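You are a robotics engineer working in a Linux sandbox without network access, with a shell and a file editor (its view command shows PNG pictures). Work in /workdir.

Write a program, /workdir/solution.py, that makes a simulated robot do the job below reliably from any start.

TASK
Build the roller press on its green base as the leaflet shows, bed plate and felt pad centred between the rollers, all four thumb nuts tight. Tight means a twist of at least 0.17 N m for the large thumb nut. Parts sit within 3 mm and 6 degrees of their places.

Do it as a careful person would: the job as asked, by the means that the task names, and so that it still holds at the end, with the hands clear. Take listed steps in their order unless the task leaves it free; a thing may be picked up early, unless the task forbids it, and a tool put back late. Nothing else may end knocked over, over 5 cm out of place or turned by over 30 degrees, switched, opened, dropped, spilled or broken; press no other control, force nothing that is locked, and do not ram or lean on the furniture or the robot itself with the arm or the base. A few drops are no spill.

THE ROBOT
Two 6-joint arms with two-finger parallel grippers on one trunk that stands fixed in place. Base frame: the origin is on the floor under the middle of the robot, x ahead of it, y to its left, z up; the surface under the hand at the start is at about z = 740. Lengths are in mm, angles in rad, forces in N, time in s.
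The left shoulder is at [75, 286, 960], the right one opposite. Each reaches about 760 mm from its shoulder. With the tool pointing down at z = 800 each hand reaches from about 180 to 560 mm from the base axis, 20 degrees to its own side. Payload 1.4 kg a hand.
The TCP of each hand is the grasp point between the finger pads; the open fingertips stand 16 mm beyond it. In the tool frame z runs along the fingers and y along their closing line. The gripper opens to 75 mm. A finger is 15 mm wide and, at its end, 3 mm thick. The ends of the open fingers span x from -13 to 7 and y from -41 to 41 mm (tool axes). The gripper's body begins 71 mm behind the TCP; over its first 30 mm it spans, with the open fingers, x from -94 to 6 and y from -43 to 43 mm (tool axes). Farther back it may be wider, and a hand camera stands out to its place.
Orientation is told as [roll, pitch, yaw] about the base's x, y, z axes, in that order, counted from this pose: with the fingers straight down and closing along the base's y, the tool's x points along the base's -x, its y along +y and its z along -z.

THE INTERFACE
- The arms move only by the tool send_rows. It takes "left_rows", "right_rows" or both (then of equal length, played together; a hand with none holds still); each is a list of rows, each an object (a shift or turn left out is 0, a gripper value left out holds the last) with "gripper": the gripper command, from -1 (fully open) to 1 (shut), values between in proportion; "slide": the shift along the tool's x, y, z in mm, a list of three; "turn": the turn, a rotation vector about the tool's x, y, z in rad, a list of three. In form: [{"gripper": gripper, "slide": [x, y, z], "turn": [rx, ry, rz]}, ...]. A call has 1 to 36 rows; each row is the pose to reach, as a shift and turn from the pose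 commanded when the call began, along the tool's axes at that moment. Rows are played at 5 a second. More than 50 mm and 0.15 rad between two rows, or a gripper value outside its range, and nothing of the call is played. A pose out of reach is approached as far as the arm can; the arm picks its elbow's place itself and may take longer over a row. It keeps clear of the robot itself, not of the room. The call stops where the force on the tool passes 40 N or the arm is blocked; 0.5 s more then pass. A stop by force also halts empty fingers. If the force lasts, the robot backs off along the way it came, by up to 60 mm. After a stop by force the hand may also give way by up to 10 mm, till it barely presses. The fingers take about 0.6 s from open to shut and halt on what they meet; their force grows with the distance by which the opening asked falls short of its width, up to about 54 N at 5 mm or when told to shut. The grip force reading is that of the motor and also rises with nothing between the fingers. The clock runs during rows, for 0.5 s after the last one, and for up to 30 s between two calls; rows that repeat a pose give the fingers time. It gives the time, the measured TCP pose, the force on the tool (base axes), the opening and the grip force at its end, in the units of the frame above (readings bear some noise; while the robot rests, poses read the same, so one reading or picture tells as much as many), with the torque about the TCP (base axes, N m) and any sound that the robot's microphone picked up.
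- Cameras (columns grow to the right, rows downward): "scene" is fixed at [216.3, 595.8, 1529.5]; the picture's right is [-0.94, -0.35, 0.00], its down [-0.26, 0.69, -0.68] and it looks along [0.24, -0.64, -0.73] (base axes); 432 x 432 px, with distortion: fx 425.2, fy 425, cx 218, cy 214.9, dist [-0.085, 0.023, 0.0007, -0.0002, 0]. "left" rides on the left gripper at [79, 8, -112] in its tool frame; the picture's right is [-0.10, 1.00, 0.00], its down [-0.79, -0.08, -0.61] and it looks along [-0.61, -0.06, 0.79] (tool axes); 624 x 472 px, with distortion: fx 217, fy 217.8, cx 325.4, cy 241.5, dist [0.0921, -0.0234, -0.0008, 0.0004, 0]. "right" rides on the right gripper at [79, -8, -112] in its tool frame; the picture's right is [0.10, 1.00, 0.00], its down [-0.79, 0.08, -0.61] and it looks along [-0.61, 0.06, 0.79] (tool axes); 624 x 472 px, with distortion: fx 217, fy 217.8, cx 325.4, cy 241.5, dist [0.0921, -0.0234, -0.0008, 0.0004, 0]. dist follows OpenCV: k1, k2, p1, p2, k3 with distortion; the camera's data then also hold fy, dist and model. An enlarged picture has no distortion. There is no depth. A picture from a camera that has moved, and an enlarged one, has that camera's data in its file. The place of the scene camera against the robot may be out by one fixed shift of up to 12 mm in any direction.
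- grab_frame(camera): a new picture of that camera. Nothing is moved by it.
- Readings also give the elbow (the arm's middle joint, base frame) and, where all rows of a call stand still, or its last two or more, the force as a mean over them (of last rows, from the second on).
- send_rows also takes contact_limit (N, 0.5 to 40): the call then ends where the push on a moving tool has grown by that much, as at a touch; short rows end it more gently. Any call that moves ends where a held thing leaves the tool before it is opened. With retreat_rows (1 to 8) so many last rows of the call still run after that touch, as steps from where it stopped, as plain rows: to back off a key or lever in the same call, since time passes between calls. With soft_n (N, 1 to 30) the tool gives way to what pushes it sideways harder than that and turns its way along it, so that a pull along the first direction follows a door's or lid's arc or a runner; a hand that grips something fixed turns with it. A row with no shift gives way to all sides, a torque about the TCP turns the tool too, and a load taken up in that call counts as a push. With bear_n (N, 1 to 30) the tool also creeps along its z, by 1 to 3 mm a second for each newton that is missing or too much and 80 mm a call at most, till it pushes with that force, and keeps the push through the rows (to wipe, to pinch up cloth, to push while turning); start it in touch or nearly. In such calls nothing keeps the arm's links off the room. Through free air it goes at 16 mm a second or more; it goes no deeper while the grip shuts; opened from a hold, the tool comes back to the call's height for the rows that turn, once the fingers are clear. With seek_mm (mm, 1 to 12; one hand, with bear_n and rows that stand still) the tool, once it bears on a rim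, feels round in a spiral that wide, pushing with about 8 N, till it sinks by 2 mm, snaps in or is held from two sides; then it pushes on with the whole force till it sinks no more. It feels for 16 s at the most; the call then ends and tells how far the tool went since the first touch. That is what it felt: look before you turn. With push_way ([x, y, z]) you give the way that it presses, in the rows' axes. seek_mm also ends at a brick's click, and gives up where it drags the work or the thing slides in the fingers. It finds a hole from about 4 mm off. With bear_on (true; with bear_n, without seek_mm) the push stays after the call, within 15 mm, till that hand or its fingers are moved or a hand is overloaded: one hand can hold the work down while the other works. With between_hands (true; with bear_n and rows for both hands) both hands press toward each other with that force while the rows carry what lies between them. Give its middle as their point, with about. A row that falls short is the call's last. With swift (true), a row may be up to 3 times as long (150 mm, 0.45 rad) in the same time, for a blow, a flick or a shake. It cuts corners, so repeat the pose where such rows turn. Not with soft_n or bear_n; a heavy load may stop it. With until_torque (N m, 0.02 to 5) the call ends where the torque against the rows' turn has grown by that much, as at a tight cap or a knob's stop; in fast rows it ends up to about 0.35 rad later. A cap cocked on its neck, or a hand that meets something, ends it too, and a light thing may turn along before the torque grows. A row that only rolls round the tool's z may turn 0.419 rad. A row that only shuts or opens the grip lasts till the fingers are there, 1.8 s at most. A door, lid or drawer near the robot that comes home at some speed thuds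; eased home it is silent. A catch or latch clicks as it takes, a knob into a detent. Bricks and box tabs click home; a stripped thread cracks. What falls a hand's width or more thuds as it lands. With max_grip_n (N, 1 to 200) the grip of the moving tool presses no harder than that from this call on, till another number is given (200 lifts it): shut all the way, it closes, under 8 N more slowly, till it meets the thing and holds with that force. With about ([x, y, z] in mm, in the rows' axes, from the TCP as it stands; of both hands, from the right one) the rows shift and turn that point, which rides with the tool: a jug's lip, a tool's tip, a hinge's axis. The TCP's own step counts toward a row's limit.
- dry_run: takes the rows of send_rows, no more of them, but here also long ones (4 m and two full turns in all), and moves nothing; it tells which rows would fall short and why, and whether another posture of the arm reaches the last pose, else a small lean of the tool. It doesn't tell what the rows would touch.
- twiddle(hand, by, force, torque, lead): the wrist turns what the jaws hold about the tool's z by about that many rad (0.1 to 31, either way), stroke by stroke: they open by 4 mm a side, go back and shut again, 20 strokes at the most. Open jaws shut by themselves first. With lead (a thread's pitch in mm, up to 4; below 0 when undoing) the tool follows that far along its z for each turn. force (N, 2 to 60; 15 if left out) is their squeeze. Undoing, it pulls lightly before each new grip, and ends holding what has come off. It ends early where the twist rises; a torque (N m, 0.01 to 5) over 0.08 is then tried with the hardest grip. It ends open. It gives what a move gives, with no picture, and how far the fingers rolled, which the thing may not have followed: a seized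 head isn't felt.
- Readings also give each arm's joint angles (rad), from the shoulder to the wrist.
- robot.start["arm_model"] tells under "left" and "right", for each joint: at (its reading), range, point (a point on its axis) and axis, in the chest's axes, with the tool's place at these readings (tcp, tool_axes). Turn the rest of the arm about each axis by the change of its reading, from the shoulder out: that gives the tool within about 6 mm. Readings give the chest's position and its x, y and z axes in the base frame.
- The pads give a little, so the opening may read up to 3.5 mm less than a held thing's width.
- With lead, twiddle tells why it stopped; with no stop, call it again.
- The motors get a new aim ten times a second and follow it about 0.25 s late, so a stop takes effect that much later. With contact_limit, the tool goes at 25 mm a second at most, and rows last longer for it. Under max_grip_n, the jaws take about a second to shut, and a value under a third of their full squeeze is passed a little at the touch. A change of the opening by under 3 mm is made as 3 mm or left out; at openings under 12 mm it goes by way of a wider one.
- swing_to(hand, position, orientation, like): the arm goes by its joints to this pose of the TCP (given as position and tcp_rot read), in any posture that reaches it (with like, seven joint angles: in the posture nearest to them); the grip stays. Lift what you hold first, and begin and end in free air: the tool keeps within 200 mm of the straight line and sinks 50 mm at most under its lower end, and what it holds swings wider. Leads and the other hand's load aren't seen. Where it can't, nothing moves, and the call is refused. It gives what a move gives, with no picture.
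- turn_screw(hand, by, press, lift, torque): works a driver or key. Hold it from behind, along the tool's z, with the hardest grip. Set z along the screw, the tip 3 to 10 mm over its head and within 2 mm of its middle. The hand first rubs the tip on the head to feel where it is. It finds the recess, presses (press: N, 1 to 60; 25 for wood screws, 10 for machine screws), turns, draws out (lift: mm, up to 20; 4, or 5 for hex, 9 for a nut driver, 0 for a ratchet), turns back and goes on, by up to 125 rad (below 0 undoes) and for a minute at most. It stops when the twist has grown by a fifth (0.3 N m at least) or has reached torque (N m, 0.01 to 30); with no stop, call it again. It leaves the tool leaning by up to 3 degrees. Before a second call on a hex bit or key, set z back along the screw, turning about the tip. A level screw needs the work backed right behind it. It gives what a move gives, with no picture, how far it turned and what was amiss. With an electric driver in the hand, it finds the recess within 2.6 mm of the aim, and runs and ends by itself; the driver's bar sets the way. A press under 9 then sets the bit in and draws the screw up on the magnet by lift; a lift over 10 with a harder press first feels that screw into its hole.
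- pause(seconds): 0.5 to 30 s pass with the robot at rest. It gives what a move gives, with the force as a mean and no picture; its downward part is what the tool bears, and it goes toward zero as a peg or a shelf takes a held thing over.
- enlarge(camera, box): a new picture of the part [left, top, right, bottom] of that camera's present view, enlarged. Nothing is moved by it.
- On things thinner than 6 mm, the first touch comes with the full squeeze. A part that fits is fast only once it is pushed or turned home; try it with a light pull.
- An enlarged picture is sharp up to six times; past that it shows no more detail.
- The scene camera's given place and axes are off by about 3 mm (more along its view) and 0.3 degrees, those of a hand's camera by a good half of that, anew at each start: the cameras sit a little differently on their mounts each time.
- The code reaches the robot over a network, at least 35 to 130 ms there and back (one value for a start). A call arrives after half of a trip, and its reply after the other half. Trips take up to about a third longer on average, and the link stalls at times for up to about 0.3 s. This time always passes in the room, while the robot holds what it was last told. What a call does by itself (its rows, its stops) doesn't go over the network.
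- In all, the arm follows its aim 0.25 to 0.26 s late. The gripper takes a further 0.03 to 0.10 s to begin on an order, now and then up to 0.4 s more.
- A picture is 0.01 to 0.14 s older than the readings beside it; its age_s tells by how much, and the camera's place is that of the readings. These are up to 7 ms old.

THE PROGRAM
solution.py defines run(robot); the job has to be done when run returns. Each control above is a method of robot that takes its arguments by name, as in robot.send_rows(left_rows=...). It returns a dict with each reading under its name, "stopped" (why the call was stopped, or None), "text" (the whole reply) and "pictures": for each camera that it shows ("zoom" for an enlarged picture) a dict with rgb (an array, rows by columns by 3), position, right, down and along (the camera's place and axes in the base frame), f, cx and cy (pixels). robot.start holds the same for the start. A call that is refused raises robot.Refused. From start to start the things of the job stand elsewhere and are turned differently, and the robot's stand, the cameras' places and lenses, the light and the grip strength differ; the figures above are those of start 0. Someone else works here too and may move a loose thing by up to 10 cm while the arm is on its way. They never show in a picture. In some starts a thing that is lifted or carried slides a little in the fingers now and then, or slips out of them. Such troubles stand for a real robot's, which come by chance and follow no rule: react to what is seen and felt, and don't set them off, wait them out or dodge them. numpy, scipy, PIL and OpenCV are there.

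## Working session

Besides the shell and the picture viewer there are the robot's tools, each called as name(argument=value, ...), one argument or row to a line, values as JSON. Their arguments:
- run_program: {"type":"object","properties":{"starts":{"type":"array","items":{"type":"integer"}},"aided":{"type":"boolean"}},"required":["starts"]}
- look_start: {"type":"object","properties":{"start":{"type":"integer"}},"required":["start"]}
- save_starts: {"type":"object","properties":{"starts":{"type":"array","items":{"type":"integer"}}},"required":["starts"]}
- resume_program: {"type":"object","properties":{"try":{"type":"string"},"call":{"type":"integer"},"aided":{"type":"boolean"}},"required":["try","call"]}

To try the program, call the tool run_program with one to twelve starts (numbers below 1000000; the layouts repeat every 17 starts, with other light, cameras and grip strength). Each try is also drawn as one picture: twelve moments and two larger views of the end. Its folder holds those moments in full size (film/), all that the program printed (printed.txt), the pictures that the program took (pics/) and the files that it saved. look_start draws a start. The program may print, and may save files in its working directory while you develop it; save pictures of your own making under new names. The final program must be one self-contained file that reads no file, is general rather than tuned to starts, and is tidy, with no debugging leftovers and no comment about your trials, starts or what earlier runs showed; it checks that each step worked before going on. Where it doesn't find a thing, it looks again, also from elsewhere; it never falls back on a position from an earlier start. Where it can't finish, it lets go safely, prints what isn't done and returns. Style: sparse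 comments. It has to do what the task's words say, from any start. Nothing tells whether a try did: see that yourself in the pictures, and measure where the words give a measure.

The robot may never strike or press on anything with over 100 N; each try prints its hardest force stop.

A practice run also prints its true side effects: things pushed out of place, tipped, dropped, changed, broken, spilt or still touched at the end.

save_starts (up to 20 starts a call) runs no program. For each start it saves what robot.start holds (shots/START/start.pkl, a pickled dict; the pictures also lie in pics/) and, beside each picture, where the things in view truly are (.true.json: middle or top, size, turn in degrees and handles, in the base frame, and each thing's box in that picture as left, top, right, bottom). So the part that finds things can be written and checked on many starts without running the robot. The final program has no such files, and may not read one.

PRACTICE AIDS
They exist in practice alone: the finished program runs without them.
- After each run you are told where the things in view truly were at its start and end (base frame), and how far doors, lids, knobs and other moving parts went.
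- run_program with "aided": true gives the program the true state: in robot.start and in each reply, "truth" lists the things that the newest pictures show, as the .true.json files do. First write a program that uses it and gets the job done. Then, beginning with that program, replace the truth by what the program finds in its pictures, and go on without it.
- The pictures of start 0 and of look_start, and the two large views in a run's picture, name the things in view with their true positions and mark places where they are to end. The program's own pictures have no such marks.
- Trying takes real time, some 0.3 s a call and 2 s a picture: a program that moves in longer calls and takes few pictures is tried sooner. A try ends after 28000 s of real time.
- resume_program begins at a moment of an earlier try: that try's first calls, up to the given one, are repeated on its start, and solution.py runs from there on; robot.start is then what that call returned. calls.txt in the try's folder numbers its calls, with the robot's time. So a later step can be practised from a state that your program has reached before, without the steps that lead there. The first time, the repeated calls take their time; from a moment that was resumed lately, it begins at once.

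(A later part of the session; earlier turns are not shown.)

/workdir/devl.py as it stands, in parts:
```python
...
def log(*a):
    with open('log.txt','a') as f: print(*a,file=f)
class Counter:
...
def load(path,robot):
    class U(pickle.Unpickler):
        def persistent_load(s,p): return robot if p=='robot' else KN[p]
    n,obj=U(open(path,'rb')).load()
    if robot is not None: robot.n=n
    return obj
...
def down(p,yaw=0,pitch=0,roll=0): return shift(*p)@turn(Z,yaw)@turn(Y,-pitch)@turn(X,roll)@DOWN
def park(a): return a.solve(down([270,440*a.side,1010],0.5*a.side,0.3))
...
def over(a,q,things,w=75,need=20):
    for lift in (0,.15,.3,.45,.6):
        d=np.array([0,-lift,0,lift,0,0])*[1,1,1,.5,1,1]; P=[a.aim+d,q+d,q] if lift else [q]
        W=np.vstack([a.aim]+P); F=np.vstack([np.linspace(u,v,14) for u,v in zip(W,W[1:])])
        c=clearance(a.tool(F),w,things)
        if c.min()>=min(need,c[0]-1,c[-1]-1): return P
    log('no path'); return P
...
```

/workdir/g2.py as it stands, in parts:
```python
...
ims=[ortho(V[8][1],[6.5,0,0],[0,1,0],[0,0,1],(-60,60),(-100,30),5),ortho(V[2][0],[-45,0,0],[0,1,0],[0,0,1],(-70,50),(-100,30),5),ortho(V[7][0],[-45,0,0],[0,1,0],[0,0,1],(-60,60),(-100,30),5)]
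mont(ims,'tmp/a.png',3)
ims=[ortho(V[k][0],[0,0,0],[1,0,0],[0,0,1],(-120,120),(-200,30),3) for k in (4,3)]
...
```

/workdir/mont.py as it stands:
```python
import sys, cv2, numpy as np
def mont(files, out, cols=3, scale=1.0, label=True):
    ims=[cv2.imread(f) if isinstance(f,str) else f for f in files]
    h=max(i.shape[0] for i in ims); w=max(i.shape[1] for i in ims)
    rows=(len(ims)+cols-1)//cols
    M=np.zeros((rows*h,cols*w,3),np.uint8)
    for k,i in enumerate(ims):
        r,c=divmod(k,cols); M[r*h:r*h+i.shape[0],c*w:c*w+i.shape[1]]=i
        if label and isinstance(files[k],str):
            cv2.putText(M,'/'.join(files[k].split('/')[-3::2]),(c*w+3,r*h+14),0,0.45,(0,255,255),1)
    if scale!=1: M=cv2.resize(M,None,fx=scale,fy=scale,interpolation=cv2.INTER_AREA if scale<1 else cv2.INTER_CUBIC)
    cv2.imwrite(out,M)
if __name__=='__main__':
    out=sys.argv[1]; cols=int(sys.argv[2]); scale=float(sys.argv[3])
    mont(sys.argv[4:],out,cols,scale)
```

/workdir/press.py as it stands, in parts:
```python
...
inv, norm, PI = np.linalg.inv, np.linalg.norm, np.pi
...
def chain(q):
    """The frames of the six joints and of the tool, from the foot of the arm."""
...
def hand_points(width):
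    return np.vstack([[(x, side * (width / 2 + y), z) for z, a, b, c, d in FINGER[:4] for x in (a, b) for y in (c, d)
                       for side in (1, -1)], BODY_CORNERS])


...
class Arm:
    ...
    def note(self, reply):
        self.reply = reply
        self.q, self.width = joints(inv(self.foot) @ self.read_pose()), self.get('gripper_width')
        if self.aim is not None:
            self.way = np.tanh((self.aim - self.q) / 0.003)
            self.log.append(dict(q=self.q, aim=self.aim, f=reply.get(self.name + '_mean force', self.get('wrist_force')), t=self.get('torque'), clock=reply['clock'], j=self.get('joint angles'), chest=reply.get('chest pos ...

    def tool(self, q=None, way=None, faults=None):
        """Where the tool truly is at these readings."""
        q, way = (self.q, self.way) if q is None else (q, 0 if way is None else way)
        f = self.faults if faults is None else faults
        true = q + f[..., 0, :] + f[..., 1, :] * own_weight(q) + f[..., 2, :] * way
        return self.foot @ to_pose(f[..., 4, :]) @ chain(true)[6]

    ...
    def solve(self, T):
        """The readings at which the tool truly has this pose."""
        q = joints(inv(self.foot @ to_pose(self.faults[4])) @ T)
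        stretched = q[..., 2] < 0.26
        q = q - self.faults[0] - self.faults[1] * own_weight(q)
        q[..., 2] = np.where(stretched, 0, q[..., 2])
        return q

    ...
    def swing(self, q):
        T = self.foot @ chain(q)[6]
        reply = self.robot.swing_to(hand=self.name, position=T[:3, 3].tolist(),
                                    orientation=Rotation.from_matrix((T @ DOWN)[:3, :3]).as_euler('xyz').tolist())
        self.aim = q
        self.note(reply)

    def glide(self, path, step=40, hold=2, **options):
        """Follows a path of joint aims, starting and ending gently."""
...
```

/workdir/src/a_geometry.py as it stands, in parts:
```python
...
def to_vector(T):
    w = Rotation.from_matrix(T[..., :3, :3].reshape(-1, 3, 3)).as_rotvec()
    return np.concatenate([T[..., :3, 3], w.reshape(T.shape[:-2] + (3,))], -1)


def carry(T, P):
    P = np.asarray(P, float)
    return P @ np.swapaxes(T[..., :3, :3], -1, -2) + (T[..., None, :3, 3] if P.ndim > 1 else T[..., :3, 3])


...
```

```bash
cd /workdir; cat runs/013_start8/log.txt; grep -n -i -B1 -A1 stop runs/013_start8/calls.txt | head -30; cat > s1.py <<'E'
from devl import *
from mont import mont
out,B,faults=pickle.load(open('runs/013_start8/data.pkl','rb'))
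ims=[cv2.resize(d['rgb'][...,::-1],None,fx=.45,fy=.45,interpolation=cv2.INTER_AREA) for n,T,d in out]
for i,im in enumerate(ims): cv2.putText(im,str(i)+' '+out[i][0],(3,14),0,.5,(0,255,255))
mont(ims,'tmp/a.png',6)
arms,B,M,things,sights=load('runs/013_start8/seen.ck',None)
a=arms[1]
for l in a.log[9:]:
    print(l['clock'],l['aim'].round(2),(l['aim']-l['q']).round(2),to_vector(a.tool(l['q']))[:3].round(0),l['el'])
E
python s1.py | cut -c1-170
```

```text
res [1.9 0.7 1.4 1.5 1.4 0.7 1.7 2.  1.9 1.3 1.6 2.2 1.9 1.5 1.5 1.3 3.  1.5]
[464.581  22.138 749.   ] -1.608664141067087
CHECKPOINT cal call 41
brass saddle 824
black saddle 622
drive roller 407
plain steel roller 560
large thumb nut 617
red bar 830
press bed plate 473
hard felt pad 754
white spacer 849
CHECKPOINT seen call 115
86.3 [ 1.15  0.66  1.28  1.35  0.51 -1.53] [ 0.01  0.02  0.01  0.    0.02 -0.01] [347.   9. 951.] [135.2, -138.1, 1170.8]
89.6 [ 0.97  0.46  1.25  0.93  0.25 -1.25] [-0.01 -0.02 -0.01 -0.01 -0.01  0.01] [ 408.   38. 1005.] [140.0, -182.8, 1194.0]
95.2 [-0.56 -0.17  1.85  1.16 -0.05 -0.04] [-0.01 -0.01  0.01  0.01 -0.01  0.01] [ 275. -442. 1010.] [42.0, -289.0, 1220.9]
156.0 [ 0.29  0.64  1.79  0.82 -0.33  0.69] [ 0.01  0.02 -0.01 -0.01 -0.01  0.01] [ 351. -148.  808.] [228.0, -250.9, 1173.9]
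160.5 [ 0.14  0.4   2.28  0.24 -0.98 -0.65] [-0.01  0.02  0.01 -0.01 -0.02 -0.01] [ 341. -150.  817.] [176.9, -283.1, 1204.9]
164.7 [0.99 0.16 2.48 0.22 0.86 1.41] [ 0.05  0.14  0.02 -0.09  0.12  0.13] [ 299. -129.  850.] [75.0, -280.1, 1224.0]
165.6 [ 0.97  0.03  2.77 -0.45  0.43 -0.2 ] [ 0.02  0.01  0.3  -0.76 -0.31 -1.49] [ 300. -129.  850.] [75.0, -280.1, 1224.0]
170.0 [-0.15  0.72  1.4   0.85 -0.21  1.59] [ 0.35  0.22 -1.55  1.56  0.42 -0.31] [ 313. -295.  772.] [189.0, -368.9, 1191.9]
171.4 [0.38 0.37 2.11 0.1  0.67 0.84] [ 0.72 -0.07 -0.88  0.93  1.16 -1.09] [ 325. -282.  779.] [183.9, -343.2, 1199.1]
172.7 [-0.22  0.61  1.84  0.05 -0.77 -0.04] [ 0.15  0.03 -1.16  1.1  -0.19 -1.98] [ 326. -278.  781.] [213.1, -359.0, 1181.0]
174.0 [-0.03  1.    0.95  1.27 -0.63 -1.74] [ 0.36  0.4  -2.07  2.37 -0.01 -3.66] [ 323. -276.  785.] [217.1, -364.9, 1176.9]
175.6 [-0.1   0.44  2.04  0.39 -0.18  1.52] [ 0.3  -0.13 -0.97  1.45  0.45 -0.52] [ 328. -280.  787.] [211.9, -362.9, 1180.9]
178.5 [-0.02  0.84  1.33  1.23 -0.76 -1.81] [ 0.4   0.39 -1.58  1.74  0.16 -2.63] [ 266. -232.  786.] [184.1, -355.1, 1197.2]
181.9 [ 0.02  0.29  2.38 -0.11 -0.76 -0.31] [ 0.1   0.09 -0.05 -0.37 -0.36 -2.02] [ 369. -232.  827.] [132.2, -305.9, 1218.9]
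185.4 [0.65 0.66 1.63 1.19 0.94 1.82] [ 0.88 -0.26  0.04 -0.32  1.77  0.01] [ 393. -233.  850.] [283.2, -353.0, 1120.9]
188.1 [-0.44  0.67  1.71  0.96 -0.34  1.43] [-0.23 -0.22 -0.6  -0.21  1.17 -0.35] [ 324. -188.  856.] [279.0, -347.0, 1128.0]
193.8 [-0.28  0.17  2.65 -0.68 -0.33 -0.12] [-0.21  0.11  0.1  -0.82  0.13 -1.41] [ 345. -221.  842.] [97.0, -302.9, 1223.2]
196.5 [0.33 0.34 2.13 0.51 0.98 1.22] [ 0.32 -0.41  0.66 -0.98  1.47 -0.2 ] [ 375. -195.  886.] [259.2, -299.0, 1154.1]
200.1 [-0.34  0.81  1.41  1.17 -0.72 -1.61] [-0.33 -0.19 -0.3  -0.35  0.62 -1.3 ] [ 327. -154.  880.] [302.0, -304.0, 1103.0]
201.0 [-0.56 -0.17  1.85  1.16 -0.05 -0.04] [-0.54 -1.17  0.14 -0.36  1.29  0.27] [ 328. -155.  880.] [302.1, -305.0, 1103.0]
```

View /workdir/tmp/a.png

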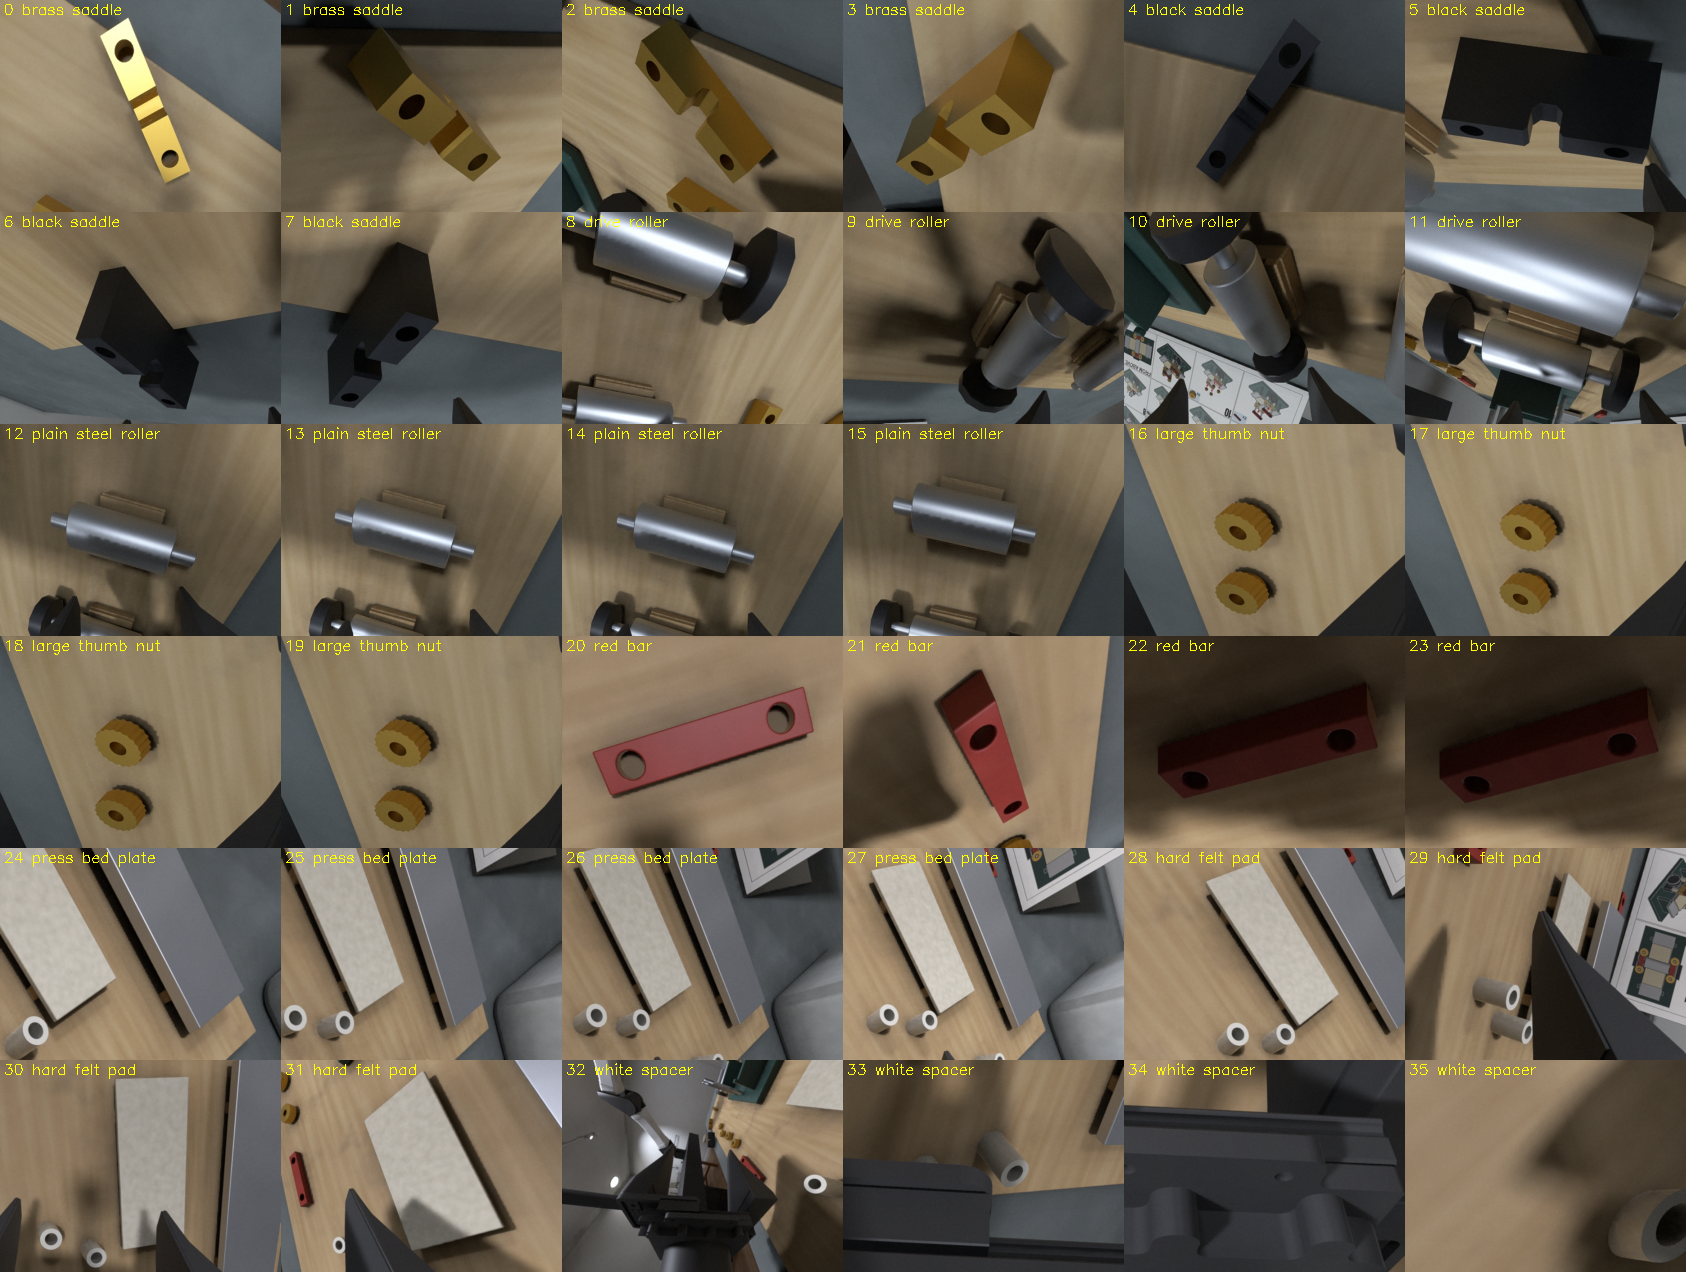

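```bash
cd /workdir; cat > s3.py <<'E'
from devl import *
arms,B,M,things,sights=load('runs/013_start8/seen.ck',None)
for l in arms[0].log[9:]:
    print(l['clock'],l['aim'].round(2),(l['aim']-l['q']).round(2),to_vector(arms[0].tool(l['q']))[:3].round(0),l['el'])
E
python s3.py | cut -c1-150; sed -n '60,70p;82,92p' runs/013_start8/calls.txt | tr '\n' ';'
```

```text
42.6 [-0.54  0.36  1.3   1.37 -0.25 -1.6 ] [-0.01  0.   -0.03  0.02 -0.01 -0.01] [399.  75. 996.] [157.9, 242.0, 1207.2]
46.3 [ 0.6  -0.17  1.87  1.23 -0.02  0.1 ] [ 0.01 -0.02  0.02 -0.02  0.02  0.02] [ 273.  436. 1012.] [42.0, 287.9, 1220.9]
98.3 [ 0.24  0.55  1.87  1.    0.1  -0.34] [-0.01  0.02  0.   -0.01  0.01 -0.01] [343. 329. 825.] [209.0, 338.0, 1188.0]
101.0 [-0.65  0.06  2.58  0.38 -0.96 -0.84] [-0.15 -0.09  0.13 -0.13 -0.21 -0.1 ] [300. 259. 820.] [113.8, 270.1, 1220.8]
105.4 [0.72 0.36 2.35 0.61 0.95 0.77] [ 0.   -0.01  0.08 -0.11  0.11  0.16] [305. 356. 832.] [148.0, 376.0, 1206.1]
108.9 [0.32 0.48 1.98 1.13 0.67 1.81] [-0.05 -0.11  0.14 -0.15 -0.01  0.07] [343. 320. 830.] [216.0, 359.9, 1179.0]
112.2 [-0.02  0.69  1.43  1.25 -0.1   1.36] [-0.08 -0.21  0.27 -0.21 -0.04 -0.01] [452. 360. 840.] [286.1, 312.9, 1125.0]
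115.9 [0.62 0.32 2.16 0.39 0.78 0.91] [-0.01 -0.13  0.15 -0.17  0.1   0.04] [401. 435. 830.] [168.1, 379.1, 1198.1]
120.0 [ 0.29  0.31  2.51 -0.54 -0.3  -0.73] [-0.05 -0.09  0.15 -0.26  0.03 -0.  ] [446. 441. 801.] [176.1, 339.9, 1203.0]
123.8 [ 0.1   0.68  1.53  1.01 -0.64 -1.82] [-0.07 -0.18  0.25 -0.23 -0.03  0.01] [481. 414. 815.] [278.1, 335.9, 1131.1]
126.9 [ 0.1   0.62  1.56  1.02  0.03 -1.68] [-0.07 -0.23  0.25 -0.2  -0.    0.02] [489. 305. 818.] [275.0, 334.8, 1134.1]
131.2 [-0.43  0.6   1.76  0.73 -0.93 -1.13] [-0.1  -0.12  0.2  -0.18 -0.11 -0.02] [471. 241. 823.] [243.9, 236.9, 1158.1]
135.9 [ 0.06  0.48  2.09 -0.04  0.7   0.12] [-0.06 -0.11  0.16 -0.19  0.01  0.03] [493. 231. 824.] [227.2, 319.0, 1179.0]
139.3 [0.01 0.92 1.19 1.19 0.79 1.45] [-0.07 -0.22  0.31 -0.24 -0.01  0.01] [517. 232. 810.] [319.0, 321.2, 1069.8]
142.6 [-0.22  0.89  1.17  1.22 -0.07  1.14] [-0.09 -0.25  0.34 -0.25 -0.07 -0.03] [498. 264. 798.] [318.0, 264.9, 1070.0]
143.8 [-0.19  0.47  2.    0.36 -0.86 -0.79] [-0.06 -0.6   1.2  -1.16 -0.86 -1.96] [504. 265. 838.] [309.1, 266.9, 1087.1]
144.7 [0.3  0.55 1.92 0.27 0.84 0.41] [ 0.43 -0.51  1.11 -1.25  0.84 -0.75] [503. 264. 839.] [309.0, 267.0, 1087.9]
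145.8 [-0.15  0.92  1.03  1.34 -0.61 -1.71] [ 0.03 -0.09  0.21 -0.18 -0.62 -2.86] [503. 241. 863.] [298.9, 256.0, 1101.0]
147.3 [-0.82  0.7   1.44  1.21  0.02  0.56] [-0.64 -0.31  0.63 -0.31  0.01 -0.59] [503. 240. 863.] [298.9, 256.0, 1101.0]
148.6 [-0.36  0.58  1.94  0.87  0.74  1.54] [-0.18 -0.36  1.09 -0.66  0.72  0.39] [500. 240. 881.] [291.1, 258.2, 1113.8]
149.7 [-0.96  0.16  2.61 -0.25 -0.87 -0.86] [-0.76 -0.76  1.75 -1.78 -0.89 -2.01] [499. 231. 893.] [284.9, 254.9, 1121.1]
150.7 [-0.1   0.34  2.6  -0.44  0.85 -0.24] [ 0.1  -0.57  1.74 -1.97  0.83 -1.39] [499. 231. 893.] [285.1, 254.1, 1121.0]
152.1 [ 0.61 -0.17  1.87  1.23 -0.02  0.1 ] [ 0.89 -1.15  1.37 -0.3  -0.01 -0.9 ] [551. 183. 949.] [290.9, 235.1, 1106.0]
60 131.2 s send_rows;61 131.3 s enlarge;62 135.9 s send_rows;63 136.1 s enlarge;64 139.3 s send_rows;65 139.4 s enlarge;66 142.6 s send_rows;67 142.7 s enlarge;68 143.8 s send_rows;69 143.9 s enlarge;70 144.7 s send_rows;82 152.1 s send_rows;83 156.0 s send_rows;84 156.1 s enlarge;85 160.5 s send_rows;86 160.6 s enlarge;87 164.7 s send_rows;88 164.7 s enlarge;89 165.6 s send_rows;90 165.7 s enlarge;91 170.0 s send_rows;92 170.1 s enlarge;
```

```bash
cd /workdir; cat > solution.py <<'E'
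import sys; sys.path.insert(0,'/workdir')
from devl import *
def rows(a,aims): return [{'slide': v[:3].tolist(), 'turn': v[3:].tolist()} for v in to_vector(inv(chain(a.aim)[6]) @ chain(np.array(aims))[6])]
def run(robot):
    robot=Counter(robot)
    arms,B,M,things,sights=load('/workdir/runs/013_start8/cal.ck',robot)
    old=load('/workdir/runs/013_start8/seen.ck',None)[0]
    a=arms[0]
    a.glide(over(a,old[0].log[11]['aim'],things),hold=3); log(a.reply['text'])
    q=old[0].log[12]['aim']; P=np.linspace(a.aim,q,20)[1:]
    r=robot.dry_run(left_rows=rows(a,P)); log({k:v for k,v in r.items()})
    a.glide(over(a,q,things),hold=3); log(a.reply['text']); log(a.reply.keys())
    log(a.aim,a.q)
    r=robot.send_rows(left_rows=[{}]*2); a.note(r); log(r['text'],a.q)
    a.swing(park(a))
    rng=np.random.default_rng(0); res=[]
    for b in arms:
      for k in range(150):
        q=rng.uniform([-1.3,-.5,1.2,-1.2,-1.3,-2],[1.3,1.,3.,1.5,1.3,2])
        T=b.tool(q)
        if not (T[2,2]<-.3 and 760<T[2,3]<1000): continue
        r=robot.dry_run(**{b.name+'_rows':rows(b,np.linspace(b.aim,q,8)[1:])}); res.append((b.name,q,T,r['text']))
    pickle.dump(res,open('dry.pkl','wb'))
E
```

```text
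(no output)
```

resume_program(
  try="013_start8",
  call=41,
  aided=true,
)

```text
start 8: the program ran to its end; ended at 113 s after 104 calls; force stops 0; side effects: none; picture: runs/014_start8/film.png
truly, at the start (base frame, mm): green press base middle [455.0, 40.0, 808.0], turned -90.0 degrees; black saddle middle [230.0, 185.0, 761.0], turned 47.0 degrees; brass saddle middle [269.0, 322.0, 759.0], turned 58.0 degrees; red bar middle [295.0, -140.0, 754.0], turned -90.0 degrees; black saddle middle [434.0, 428.0, 765.0], turned 69.0 degrees; brass saddle middle [347.0, 330.0, 759.0], turned -90.0 degrees; red bar middle [585.0, -124.0, 745.0], turned 90.0 degrees; drive roller middle [470.0, 226.0, 773.0], turned -90.0 degrees; press bed plate middle [520.0, -225.0, 761.0], turned -90.0 degrees; hard felt pad middle [428.0, -200.0, 759.0], turned -90.0 degrees; plain steel roller middle [470.0, 319.0, 773.0], turned -90.0 degrees; white spacer middle [431.0, -328.0, 761.0], turned -172.0 degrees; white spacer middle [397.0, -341.0, 761.0], turned -10.0 degrees; white spacer middle [376.0, -258.0, 761.0], turned -87.0 degrees; white spacer middle [345.0, -239.0, 761.0], turned -45.0 degrees; large thumb nut middle [305.0, 127.0, 756.0], turned -90.0 degrees
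truly, at the end (base frame, mm): green press base middle [455.0, 40.0, 808.0], turned -90.0 degrees; black saddle middle [230.0, 185.0, 761.0], turned 47.0 degrees; brass saddle middle [269.0, 322.0, 759.0], turned 58.0 degrees; red bar middle [295.0, -140.0, 754.0], turned -90.0 degrees; black saddle middle [434.0, 428.0, 765.0], turned 69.0 degrees; brass saddle middle [347.0, 330.0, 759.0], turned -90.0 degrees; red bar middle [585.0, -124.0, 745.0], turned 90.0 degrees; drive roller middle [470.0, 226.0, 773.0], turned -90.0 degrees; press bed plate middle [520.0, -225.0, 761.0], turned -90.0 degrees; hard felt pad middle [428.0, -200.0, 759.0], turned -90.0 degrees; plain steel roller middle [470.0, 319.0, 773.0], turned -90.0 degrees; white spacer middle [431.0, -328.0, 761.0], turned -172.0 degrees; white spacer middle [397.0, -341.0, 761.0], turned -10.0 degrees; white spacer middle [376.0, -258.0, 761.0], turned -87.0 degrees; white spacer middle [345.0, -239.0, 761.0], turned -45.0 degrees; large thumb nut middle [305.0, 127.0, 756.0], turned -90.0 degrees
```

```bash
cd /workdir; cut -c1-900 runs/014_start8/log.txt; cat > s3.py <<'E'
from devl import *
import re
res=pickle.load(open('runs/014_start8/dry.pkl','rb'))
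seen=set()
for n,q,T,t in res:
    k=re.sub(r'[-0-9.]+','#',t)
    if k not in seen: seen.add(k); print(n,q.round(2),T[:3,3].round(0),t[:500])
print(len(res))
E
python s3.py
```

```text
clock: 98.1
left_position: [321.4, 338.2, 828.2]
left_tcp_rot: [0.007, 0.267, 0.592]
left_wrist_force: [-0.7, 1.4, 2.0]
left_mean force: [-0.2, 0.57, 1.72]
left_torque: [0.0, 0.04, -0.07]
left_gripper_width: 75.0
left_gripper_force: 0.1
left_joint angles: [-0.25, 0.529, 0.0, 1.868, 1.0, 1.489, 0.33]
left_elbow: [208.0, 338.0, 1188.1]
right_position: [285.3, -431.4, 1012.2]
right_tcp_rot: [0.028, -0.314, -0.494]
right_wrist_force: [2.9, -2.1, 1.9]
right_mean force: [3.19, -0.92, 2.08]
right_torque: [-0.06, -0.05, 0.03]
right_gripper_width: 75.0
right_gripper_force: 0.0
right_joint angles: [-0.548, -0.157, 0.0, 1.834, 1.15, 1.527, -0.051]
right_elbow: [42.2, -289.0, 1221.2]
left joints allow a turn about the tool's z of: [2.443, -1.745]
chest position: [0.1, -0.1, 960.0]
chest axes: [[1.0, 0.0, 0.0], [0.0, 1.0, 0.0], [0.0, 0.0, 1.0]]
{'stopped': None, 'text': "left hand would fall short: row 17, 18, 19 (row 17: the arm would meet the robot's body; short by 5.0 mm and 0.07 rad; no clear posture reaches the last pose from here; it does with the tool turned by [-0.209, 0.157, -0.035] rad about the base axes)", 'left hand would fall short': "row 17, 18, 19 (row 17: the arm would meet the robot's body; short by 5.0 mm and 0.07 rad; no clear posture reaches the last pose from here; it does with the tool turned by [-0.209, 0.157, -0.035] rad about the base axes)", 'truth': [{'name': 'green press base', 'centre': [455.0, 40.0, 808.0], 'size': [210.0, 116.0, 118.0], 'yaw': -90.0, 'tilt': 0, 'foot_top_z': [749.0, 867.0]}, {'name': 'black saddle', 'centre': [230.0, 185.0, 761.0], 'size': [72.0, 14.0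, 32.0], 'yaw': 47.0, 'tilt': 11, 'foot_top_z': [740.0, 783.0]}, {'name': 'brass saddle', 'centre': [269.0, 322.0, 759.0], 'size': 
clock: 100.8
left_position: [289.8, 280.2, 823.3]
left_tcp_rot: [0.586, -0.506, 0.103]
left_wrist_force: [2.9, -1.8, 0.2]
left_torque: [-0.1, 0.21, 0.01]
left_gripper_width: 75.0
left_gripper_force: 0.0
left_joint angles: [0.497, 0.161, 0.0, 2.45, 0.504, 2.325, 0.745]
left_elbow: [114.9, 270.0, 1221.2]
left hand out of reach, approached as far as the arm can: row 10 (row 10: the arm would meet the robot's body; short by 6.0 mm and 0.105 rad)
right_position: [285.3, -431.4, 1012.2]
right_tcp_rot: [0.028, -0.314, -0.494]
right_wrist_force: [2.4, -1.3, 1.6]
right_torque: [-0.09, -0.03, 0.06]
right_gripper_width: 75.0
right_gripper_force: 0.2
right_joint angles: [-0.548, -0.157, 0.0, 1.834, 1.15, 1.527, -0.051]
right_elbow: [42.2, -289.0, 1221.2]
left joints allow a turn about the tool's z of: [2.793, -1.222]
chest position: [0.1, -0.1, 960.0]
chest axes: [[1.0, 0.0, 0.0], [0.0, 1.0, 0.0], [0.0, 0.0, 1.0]]
dict_keys(['stopped', 'text', 'clock', 'left_position', 'left_tcp_rot', 'left_wrist_force', 'left_torque', 'left_gripper_width', 'left_gripper_force', 'left_joint angles', 'left_elbow', 'left hand out of reach, approached as far as the arm can', 'right_position', 'right_tcp_rot', 'right_wrist_force', 'right_torque', 'right_gripper_width', 'right_gripper_force', 'right_joint angles', 'right_elbow', "left joints allow a turn about the tool's z of", 'chest position', 'chest axes', 'truth', 'pictures'])
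[-0.653  0.063  2.583  0.383 -0.96  -0.841] [-0.497  0.158  2.452  0.502 -0.754 -0.744]
clock: 101.8
left_position: [290.8, 280.0, 824.6]
left_tcp_rot: [0.59, -0.517, 0.099]
left_wrist_force: [3.0, -1.8, -0.2]
left_mean force: [3.13, -1.56, -0.25]
left_torque: [-0.11, 0.21, 0.06]
left_gripper_width: 75.0
left_gripper_force: 0.1
left_joint angles: [0.501, 0.155, 0.0, 2.452, 0.501, 2.334, 0.747]
left_elbow: [113.0, 270.9, 1221.0]
right_position: [285.3, -431.4, 1012.2]
right_tcp_rot: [0.028, -0.314, -0.494]
right_wrist_force: [3.1, -1.4, 2.3]
right_mean force: [3.14, -0.95, 1.92]
right_torque: [-0.07, 0.0, 0.04]
right_gripper_width: 75.0
right_gripper_force: 0.0
right_joint angles: [-0.548, -0.157, 0.0, 1.834, 1.15, 1.527, -0.051]
right_elbow: [42.2, -289.0, 1221.2]
left joints allow a turn about the tool's z of: [2.793, -1.222]
chest position: [0.1, -0.1, 960.0]
chest axes: [[1.0, 0.0, 0.0], [0.0, 1.0, 0.0], [0.0, 0.0, 1.0]] [-0.501  0.154  2.454  0.499 -0.763 -0.747]
left [ 0.28  0.59  2.18  1.32  0.82 -1.99] [302. 206. 863.] every row is in reach
left [-1.08  0.75  2.62 -0.55  0.98 -1.77] [ 32.  -7. 791.] left hand would fall short: row 6, 7 (row 6: the arm would meet the robot's body; short by 63.0 mm and 0.157 rad; no clear posture reaches the last pose from here)
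left [ 0.06 -0.37  2.97  0.34 -1.28  1.09] [162. 475. 935.] left hand would fall short: row 7 (row 7: the arm would meet the robot's body; short by 5.0 mm and 0.07 rad; no clear posture reaches the last pose from here; it does with the tool turned by [-0.175, 0.052, 0.192] rad about the base axes)
left [ 0.97  0.21  2.84  0.87  1.08 -1.49] [249. 274. 902.] left hand would fall short: row 6, 7 (row 6: the arm would meet the robot's body; short by 3.0 mm and 0.07 rad; no clear posture reaches the last pose from here; it does with the tool turned by [-0.087, 0.157, -0.489] rad about the base axes)
left [-1.06  0.37  1.56  0.98 -0.03  1.95] [307. -83. 954.] left hand would fall short: row 7 (row 7: joint 6 at its end (1 is at the shoulder); short by 41.0 mm and 2.042 rad; another posture of the arm reaches the last pose)
left [ 1.08  0.21  2.75  0.69 -0.54  1.07] [ -0. 419. 814.] left hand would fall short: row 4, 5, 6, 7 (row 4: the arm would meet the robot's body; short by 20.0 mm and 0.07 rad; no clear posture reaches the last pose from here)
left [-0.8   0.79  2.22  0.11  1.04 -1.66] [152. -45. 797.] left hand would fall short: row 7 (row 7: the arm would meet the robot's body; short by 57.0 mm and 0.209 rad; no clear posture reaches the last pose from here)
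left [ 0.27  0.27  2.7   0.56 -0.65  1.74] [167. 462. 806.] left hand would fall short: row 5, 6, 7 (row 5: the arm would meet the robot's body; short by 7.0 mm and 0.087 rad; no clear posture reaches the last pose from here)
right [-1.06 -0.14  2.65  1.07 -0.29  1.26] [ 165. -320.  861.] right hand would fall short: row 7 (row 7: the arm would meet the robot's body; short by 12.0 mm and 0.14 rad; no clear posture reaches the last pose from here; it does with the tool turned by [0.0, 0.227, 0.122] rad about the base axes)
right [ 0.63  0.3   2.68  0.32 -0.98  0.57] [  88. -104.  831.] right hand would fall short: row 6, 7 (row 6: the arm would meet the robot's body; short by 38.0 mm and 0.105 rad; no clear posture reaches the last pose from here)
right [ 0.48  0.05  2.84  1.03  0.92 -1.57] [ 186. -420.  906.] right hand would fall short: row 6, 7 (row 6: the arm would meet the robot's body; short by 1.0 mm and 0.052 rad; no clear posture reaches the last pose from here; it does with the tool turned by [-0.052, 0.227, -0.471] rad about the base axes)
right [ 0.96  0.03  2.88  1.31  0.78 -0.42] [ 152. -403.  952.] right hand would fall short: row 5, 6, 7 (row 5: the arm would meet the robot's body; short by 24.0 mm and 0.367 rad; no clear posture reaches the last pose from here)
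right [ 0.95  0.28  2.54 -0.48 -0.74  1.39] [154.  57. 866.] right hand would fall short: row 7 (row 7: the arm would meet the robot's body; short by 42.0 mm and 0.105 rad; no clear posture reaches the last pose from here)
right [-0.62 -0.29  2.94  1.16  0.97 -0.09] [ -41. -404.  924.] right hand would fall short: row 4, 5, 6, 7 (row 4: the arm would meet the robot's body; short by 4.0 mm and 0.017 rad; no clear posture reaches the last pose from here)
99
```

```bash
cd /workdir; cat > solution.py <<'E'
import sys; sys.path.insert(0,'/workdir')
from devl import *
def rows(a,aims): return [{'slide': v[:3].tolist(), 'turn': v[3:].tolist()} for v in to_vector(inv(chain(a.aim)[6]) @ chain(np.array(aims))[6])]
def run(robot):
    robot=Counter(robot)
    arms,B,M,things,sights=load('/workdir/runs/013_start8/cal.ck',robot)
    rng=np.random.default_rng(0); res=[]; t0=time.time()
    while len(res)<900 and time.time()-t0<400:
        b=arms[len(res)%2]
        q=rng.uniform([-1.3,-.5,1.2,-1.2,-1.3,-2],[1.3,1.,3.,1.5,1.3,2])
        T=b.foot@chain(q)[6]; H=carry(T,hand_points(75))
        if not (T[2,2]<-.3 and H[:,2].min()>740 and T[2,3]<1050 and 170<T[0,3]<340 and H[:,0].min()<215): continue
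        r=robot.dry_run(**{b.name+'_rows':rows(b,np.linspace(b.aim,q,6)[1:])}); res.append((b.name,q,T,r['text']))
    pickle.dump(res,open('dry.pkl','wb')); log(time.time()-t0,len(res))
    a=arms[0]; a.swing(a.solve(down([420,150,1050],-1.2,-.2,.5)));  robot.grab_frame(camera='left'); robot.grab_frame(camera='scene')
E
```

```text
(no output)
```

resume_program(
  try="013_start8",
  call=41,
)

```text
start 8: the program ran to its end; ended at 187 s after 903 calls; force stops 0; side effects: none; picture: runs/015_start8/film.png
truly, at the start (base frame, mm): green press base middle [455.0, 40.0, 808.0], turned -90.0 degrees; black saddle middle [230.0, 185.0, 761.0], turned 47.0 degrees; brass saddle middle [269.0, 322.0, 759.0], turned 58.0 degrees; red bar middle [295.0, -140.0, 754.0], turned -90.0 degrees; black saddle middle [434.0, 428.0, 765.0], turned 69.0 degrees; brass saddle middle [347.0, 330.0, 759.0], turned -90.0 degrees; red bar middle [585.0, -124.0, 745.0], turned 90.0 degrees; drive roller middle [470.0, 226.0, 773.0], turned -90.0 degrees; press bed plate middle [520.0, -225.0, 761.0], turned -90.0 degrees; hard felt pad middle [428.0, -200.0, 759.0], turned -90.0 degrees; plain steel roller middle [470.0, 319.0, 773.0], turned -90.0 degrees; white spacer middle [431.0, -328.0, 761.0], turned -172.0 degrees; white spacer middle [397.0, -341.0, 761.0], turned -10.0 degrees; white spacer middle [376.0, -258.0, 761.0], turned -87.0 degrees; white spacer middle [345.0, -239.0, 761.0], turned -45.0 degrees; large thumb nut middle [305.0, 127.0, 756.0], turned -90.0 degrees
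truly, at the end (base frame, mm): green press base middle [455.0, 40.0, 808.0], turned -90.0 degrees; black saddle middle [230.0, 185.0, 761.0], turned 47.0 degrees; brass saddle middle [269.0, 322.0, 759.0], turned 58.0 degrees; red bar middle [295.0, -140.0, 754.0], turned -90.0 degrees; black saddle middle [434.0, 428.0, 765.0], turned 69.0 degrees; brass saddle middle [347.0, 330.0, 759.0], turned -90.0 degrees; red bar middle [585.0, -124.0, 745.0], turned 90.0 degrees; drive roller middle [470.0, 226.0, 773.0], turned -90.0 degrees; press bed plate middle [520.0, -225.0, 761.0], turned -90.0 degrees; hard felt pad middle [428.0, -200.0, 759.0], turned -90.0 degrees; plain steel roller middle [470.0, 319.0, 773.0], turned -90.0 degrees; white spacer middle [431.0, -328.0, 761.0], turned -172.0 degrees; white spacer middle [397.0, -341.0, 761.0], turned -10.0 degrees; white spacer middle [376.0, -258.0, 761.0], turned -87.0 degrees; white spacer middle [345.0, -239.0, 761.0], turned -45.0 degrees; large thumb nut middle [305.0, 127.0, 756.0], turned -90.0 degrees
```

```bash
cd /workdir; cat runs/015_start8/log.txt; ls runs/015_start8/pics | tail -4; cat > s3.py <<'E'
from devl import *
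from mont import mont
res=pickle.load(open('runs/015_start8/dry.pkl','rb'))
ok=np.array([('every row' in t) or ('another posture' in t) for n,q,T,t in res]); bad=np.array(['no clear posture' in t for n,q,T,t in res]); print(ok.sum(),bad.sum())
T=np.array([r[2] for r in res]); side=np.array([1 if r[0]=='left' else -1 for r in res])
P=np.vstack([hand_points(75),[[-44+34*np.cos(t),34*np.sin(t),z] for t in np.arange(0,6.2,.8) for z in(-130,-166,-200)]])
H=carry(T,P); H[...,1]*=side[:,None]
im=np.full((700,1400,3),255,np.uint8)
for p in H[ok].reshape(-1,3):
    cv2.circle(im,(int(p[0]*1.5+100),int(700-(p[2]-730)*1.5)),1,(0,120,0),-1)
    if p[2]<960: cv2.circle(im,(int(p[0]*1+800),int(600-p[1]*.9)),1,(0,120,0),-1)
for x in range(0,400,50): cv2.putText(im,str(x),(int(x*1.5+100),12),0,.4,(0,0,255)); im[::4,int(x*1.5+100)]=0; im[::4,x+800]=0
for z in range(750,1200,50): cv2.putText(im,str(z),(0,int(700-(z-730)*1.5)),0,.4,(0,0,255)); im[int(700-(z-730)*1.5),:700:4]=0
for y in range(-100,650,100): cv2.putText(im,str(y),(720,int(600-y*.9)),0,.4,(0,0,255)); im[int(600-y*.9),750::4]=0
import glob
f=sorted(glob.glob('runs/015_start8/pics/*.png'))[-2:]
b=np.hstack([cv2.resize(cv2.imread(x),(700,530)) for x in f])
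cv2.imwrite('tmp/a.png',np.vstack([im,b]))
E
python s3.py
```

```text
89.52269291877747 900
972_left.json
972_left.png
973_scene.json
973_scene.png
724 176
```

View /workdir/tmp/a.png

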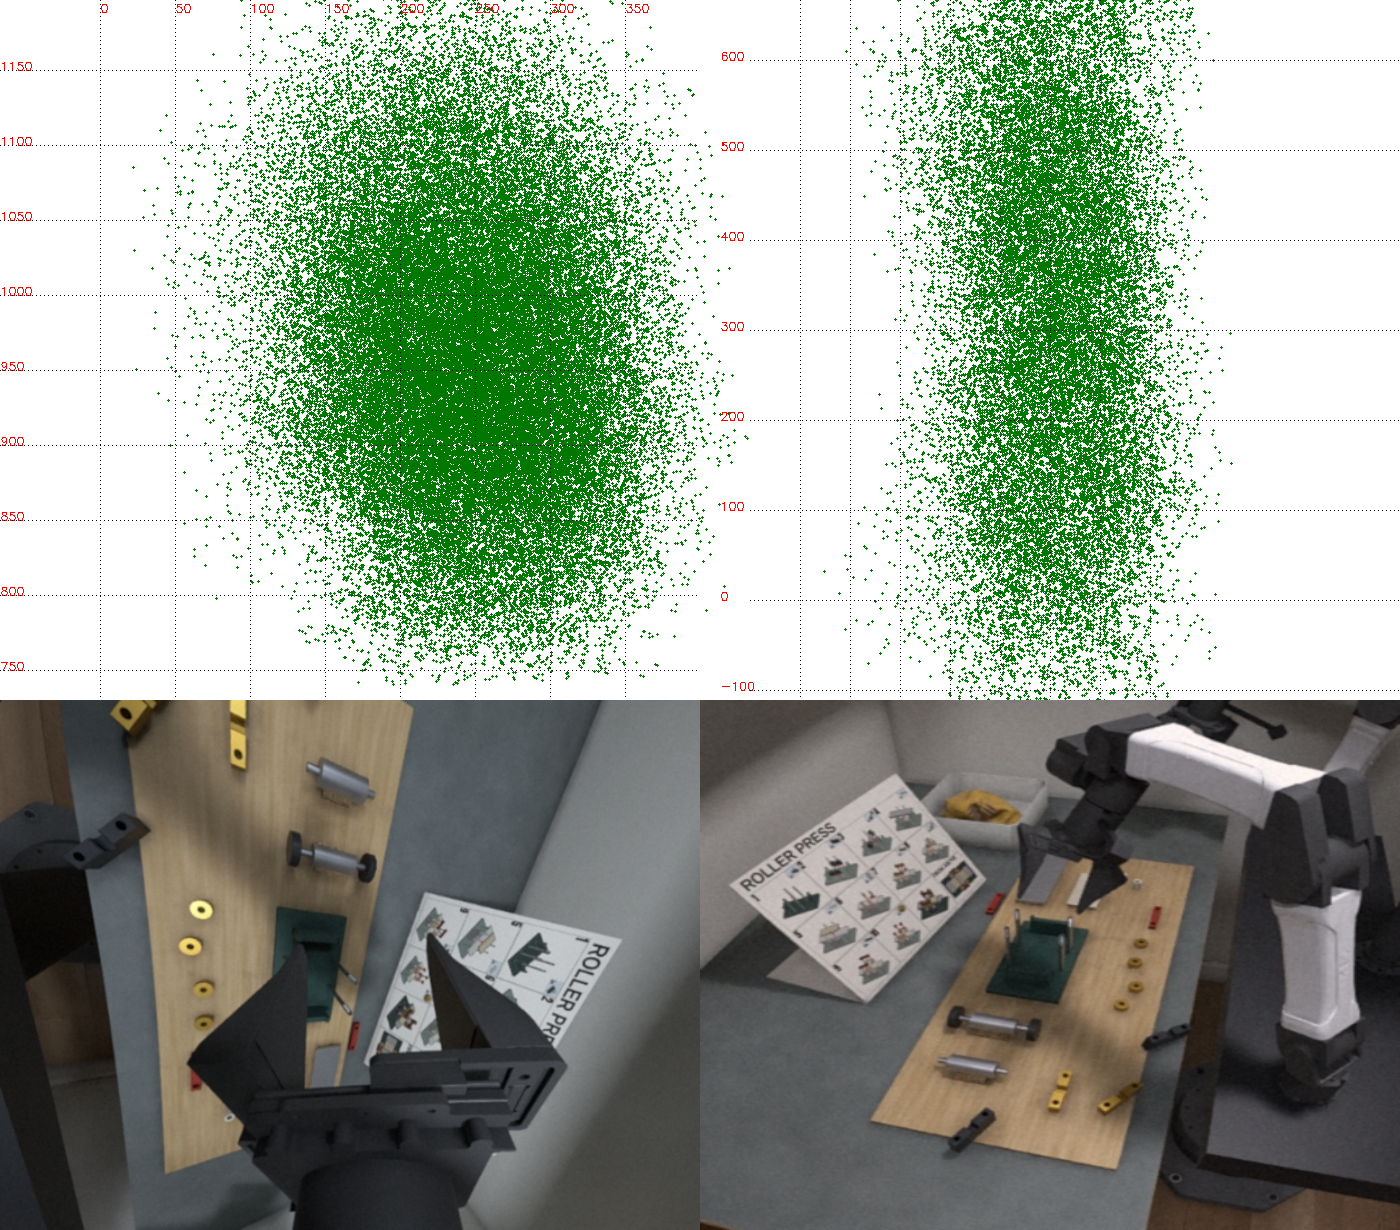

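```bash
cd /workdir; cat > s3.py <<'E'
from devl import *
from scipy.optimize import differential_evolution
res=pickle.load(open('runs/015_start8/dry.pkl','rb'))
bad=np.array(['no clear posture' in t for n,q,T,t in res])
T=np.array([r[2] for r in res]); side=np.array([1 if r[0]=='left' else -1 for r in res]); Q=np.array([r[1] for r in res])
st=pickle.load(open('shots/8/start.pkl','rb')); print({k:v for k,v in st['arm_model']['left'].items()})
def pts(a,b,n): return np.linspace(a,b,n)
groups=dict(cam=np.vstack([pts([0,0,-124],[80,0,-124],5),[[x,y,z] for x in(72,98) for y in(-12,12) for z in(-108,-134)]]),
 fing=np.vstack([pts([x0,s*y0,z0],[x1,s*y1,z1],5) for s in(1,-1) for (x0,y0,z0,x1,y1,z1) in[(6,40,15,7,62,-60),(-7,40,15,-94,62,-60)]]),
 palm=np.array([[x,y,z] for x in(-94,-44,7) for y in(-43,0,43) for z in(-65,-92)]),
 motor=np.array([[-44+30*np.cos(t),30*np.sin(t),z] for t in np.arange(0,6.2,.8) for z in(-110,-130,-150,-166,-200)]))
H={k:carry(T,v) for k,v in groups.items()}
for h in H.values(): h[...,1]*=side[:,None]
def sd(P,lo,hi):
    g=np.abs(P-(lo+hi)/2)-(hi-lo)/2; return (norm(np.maximum(g,0),axis=-1)+np.minimum(g.max(-1),0)).min(1)
def score(p):
    lo,hi=np.array([-200,-p[3],p[1]]),np.array([p[0],p[3],p[2]])
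    return np.min([sd(H[k],lo,hi)-m for k,m in zip(H,p[4:])],0)
def cost(p):
    d=score(p); return (1/(1+np.exp(np.clip(np.where(bad,-d,d)/4,-30,30)))).sum()
r=differential_evolution(cost,[(80,260),(750,900),(860,960),(300,600)]+[(-60,40)]*4,seed=0,maxiter=60,popsize=10,tol=1e-3); print(r.x,r.fun)
d=score(r.x); print('errors',(bad&(d>0)).sum(),(~bad&(d<0)).sum())
for i in np.flatnonzero(bad&(d>8))[:25]: print(res[i][0],Q[i].round(2),T[i,:3,3].round(0),d[i].round(),res[i][3][30:110])
E
python s3.py
```

```text
{'at': [0.4777, 0.17279, 0.0, 1.47777, 1.49889, 1.5584, 0.4688], 'range': [[-2.58309, 3.01942], [-1.53589, 2.05949], [0.0, 0.0], [0.03491, 3.05433], [-1.53589, 1.53589], [0.03491, 3.10669], [-2.05949, 2.05949]], 'point': [[60.0, 300.0, -40.9], [77.8, 290.8, 0.0], [77.8, 290.8, 0.0], [118.1, 269.9, 260.1], [339.2, 155.5, 300.4], [373.8, 137.6, 226.0], [338.2, 155.5, 191.1]], 'axis': [[0.0, 0.0, -1.0], [0.4597, 0.8881, 0.0], [0.0, 0.0, 0.0], [0.4597, 0.8881, 0.0], [0.4597, 0.8881, 0.0], [0.8881, -0.4596, -0.0079], [0.0128, 0.0074, 0.9999]], 'slides': [False, False, False, False, False, False, False], 'tcp': [292.6, 154.9, 60.6], 'tool_axes': [[-0.9999, 0.0088, 0.0127], [0.0087, 0.9999, -0.0075], [-0.0128, -0.0074, -0.9999]]}
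[159.52  750.    860.    426.962  -2.145   3.587  10.459 -50.547] 46.89779611461035
errors 18 13
right [ 0.08 -0.29  2.57  0.9   0.61  0.64] [ 190. -363.  874.] 17.0 ow 5 (row 5: the arm would meet the robot's body; short by 27.0 mm and 0.122 rad
right [-0.73 -0.42  2.68  1.43 -0.97  1.44] [ 217. -223.  982.] 53.0 ow 4, 5 (row 4: the arm would meet the robot's body; short by 4.0 mm and 0.052 r
right [ 0.11 -0.41  2.41  1.29  0.87  0.8 ] [ 174. -394.  957.] 64.0 ow 5 (row 5: the arm would meet the robot's body; short by 10.0 mm and 0.122 rad
left [-0.74 -0.21  2.57  1.3  -0.67  1.16] [207. 349. 939.] 47.0 w 5 (row 5: the arm would meet the robot's body; short by 3.0 mm and 0.192 rad; 
left [ 0.65 -0.45  2.71  0.66  0.76 -0.22] [240. 283. 897.] 33.0 w 4, 5 (row 4: the arm would meet the robot's body; short by 16.0 mm and 0.087 r
left [-0.84  0.32  2.3   1.38 -1.08 -0.53] [243. 300. 944.] 53.0 w 5 (row 5: the arm would meet the robot's body; short by 4.0 mm and 0.052 rad; 
left [ 1.17 -0.41  2.57  1.01  0.74  0.33] [194. 356. 910.] 19.0 w 4, 5 (row 4: the arm would meet the robot's body; short by 17.0 mm and 0.105 r
right [ 0.92 -0.38  2.92  1.09  1.14  0.34] [ 176. -388.  919.] 15.0 ow 3, 4, 5 (row 3: the arm would meet the robot's body; short by 24.0 mm and 0.2
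left [-0.74 -0.36  2.6   0.85 -0.52 -0.68] [199. 252. 870.] 25.0 w 5 (row 5: the arm would meet the robot's body; short by 31.0 mm and 0.122 rad;
right [ 1.17 -0.34  2.35  1.44  1.02  0.3 ] [ 218. -271. 1008.] 112.0 ow 5 (row 5: the arm would meet the robot's body; short by 13.0 mm and 0.209 rad
right [-0.87  0.    2.47  1.36 -0.97 -0.21] [ 210. -272.  962.] 55.0 ow 4, 5 (row 4: the arm would meet the robot's body; short by 5.0 mm and 0.035 r
right [-0.55  0.03  2.71  1.43 -0.8   1.57] [ 175. -194.  941.] 11.0 ow 4, 5 (row 4: the arm would meet the robot's body; short by 18.0 mm and 0.227 
right [-0.99 -0.49  2.62  0.6  -0.56  0.16] [ 237. -400.  903.] 37.0 ow 5 (row 5: the arm would meet the robot's body; short by 18.0 mm and 0.105 rad
right [-0.41 -0.38  2.5   1.03 -0.68  0.04] [ 208. -249.  926.] 41.0 ow 5 (row 5: the arm would meet the robot's body; short by 40.0 mm and 0.157 rad
left [-1.14 -0.4   2.77  0.72 -1.21 -0.11] [240. 279. 929.] 30.0 w 4, 5 (row 4: the arm would meet the robot's body; short by 25.0 mm and 0.314 r
```

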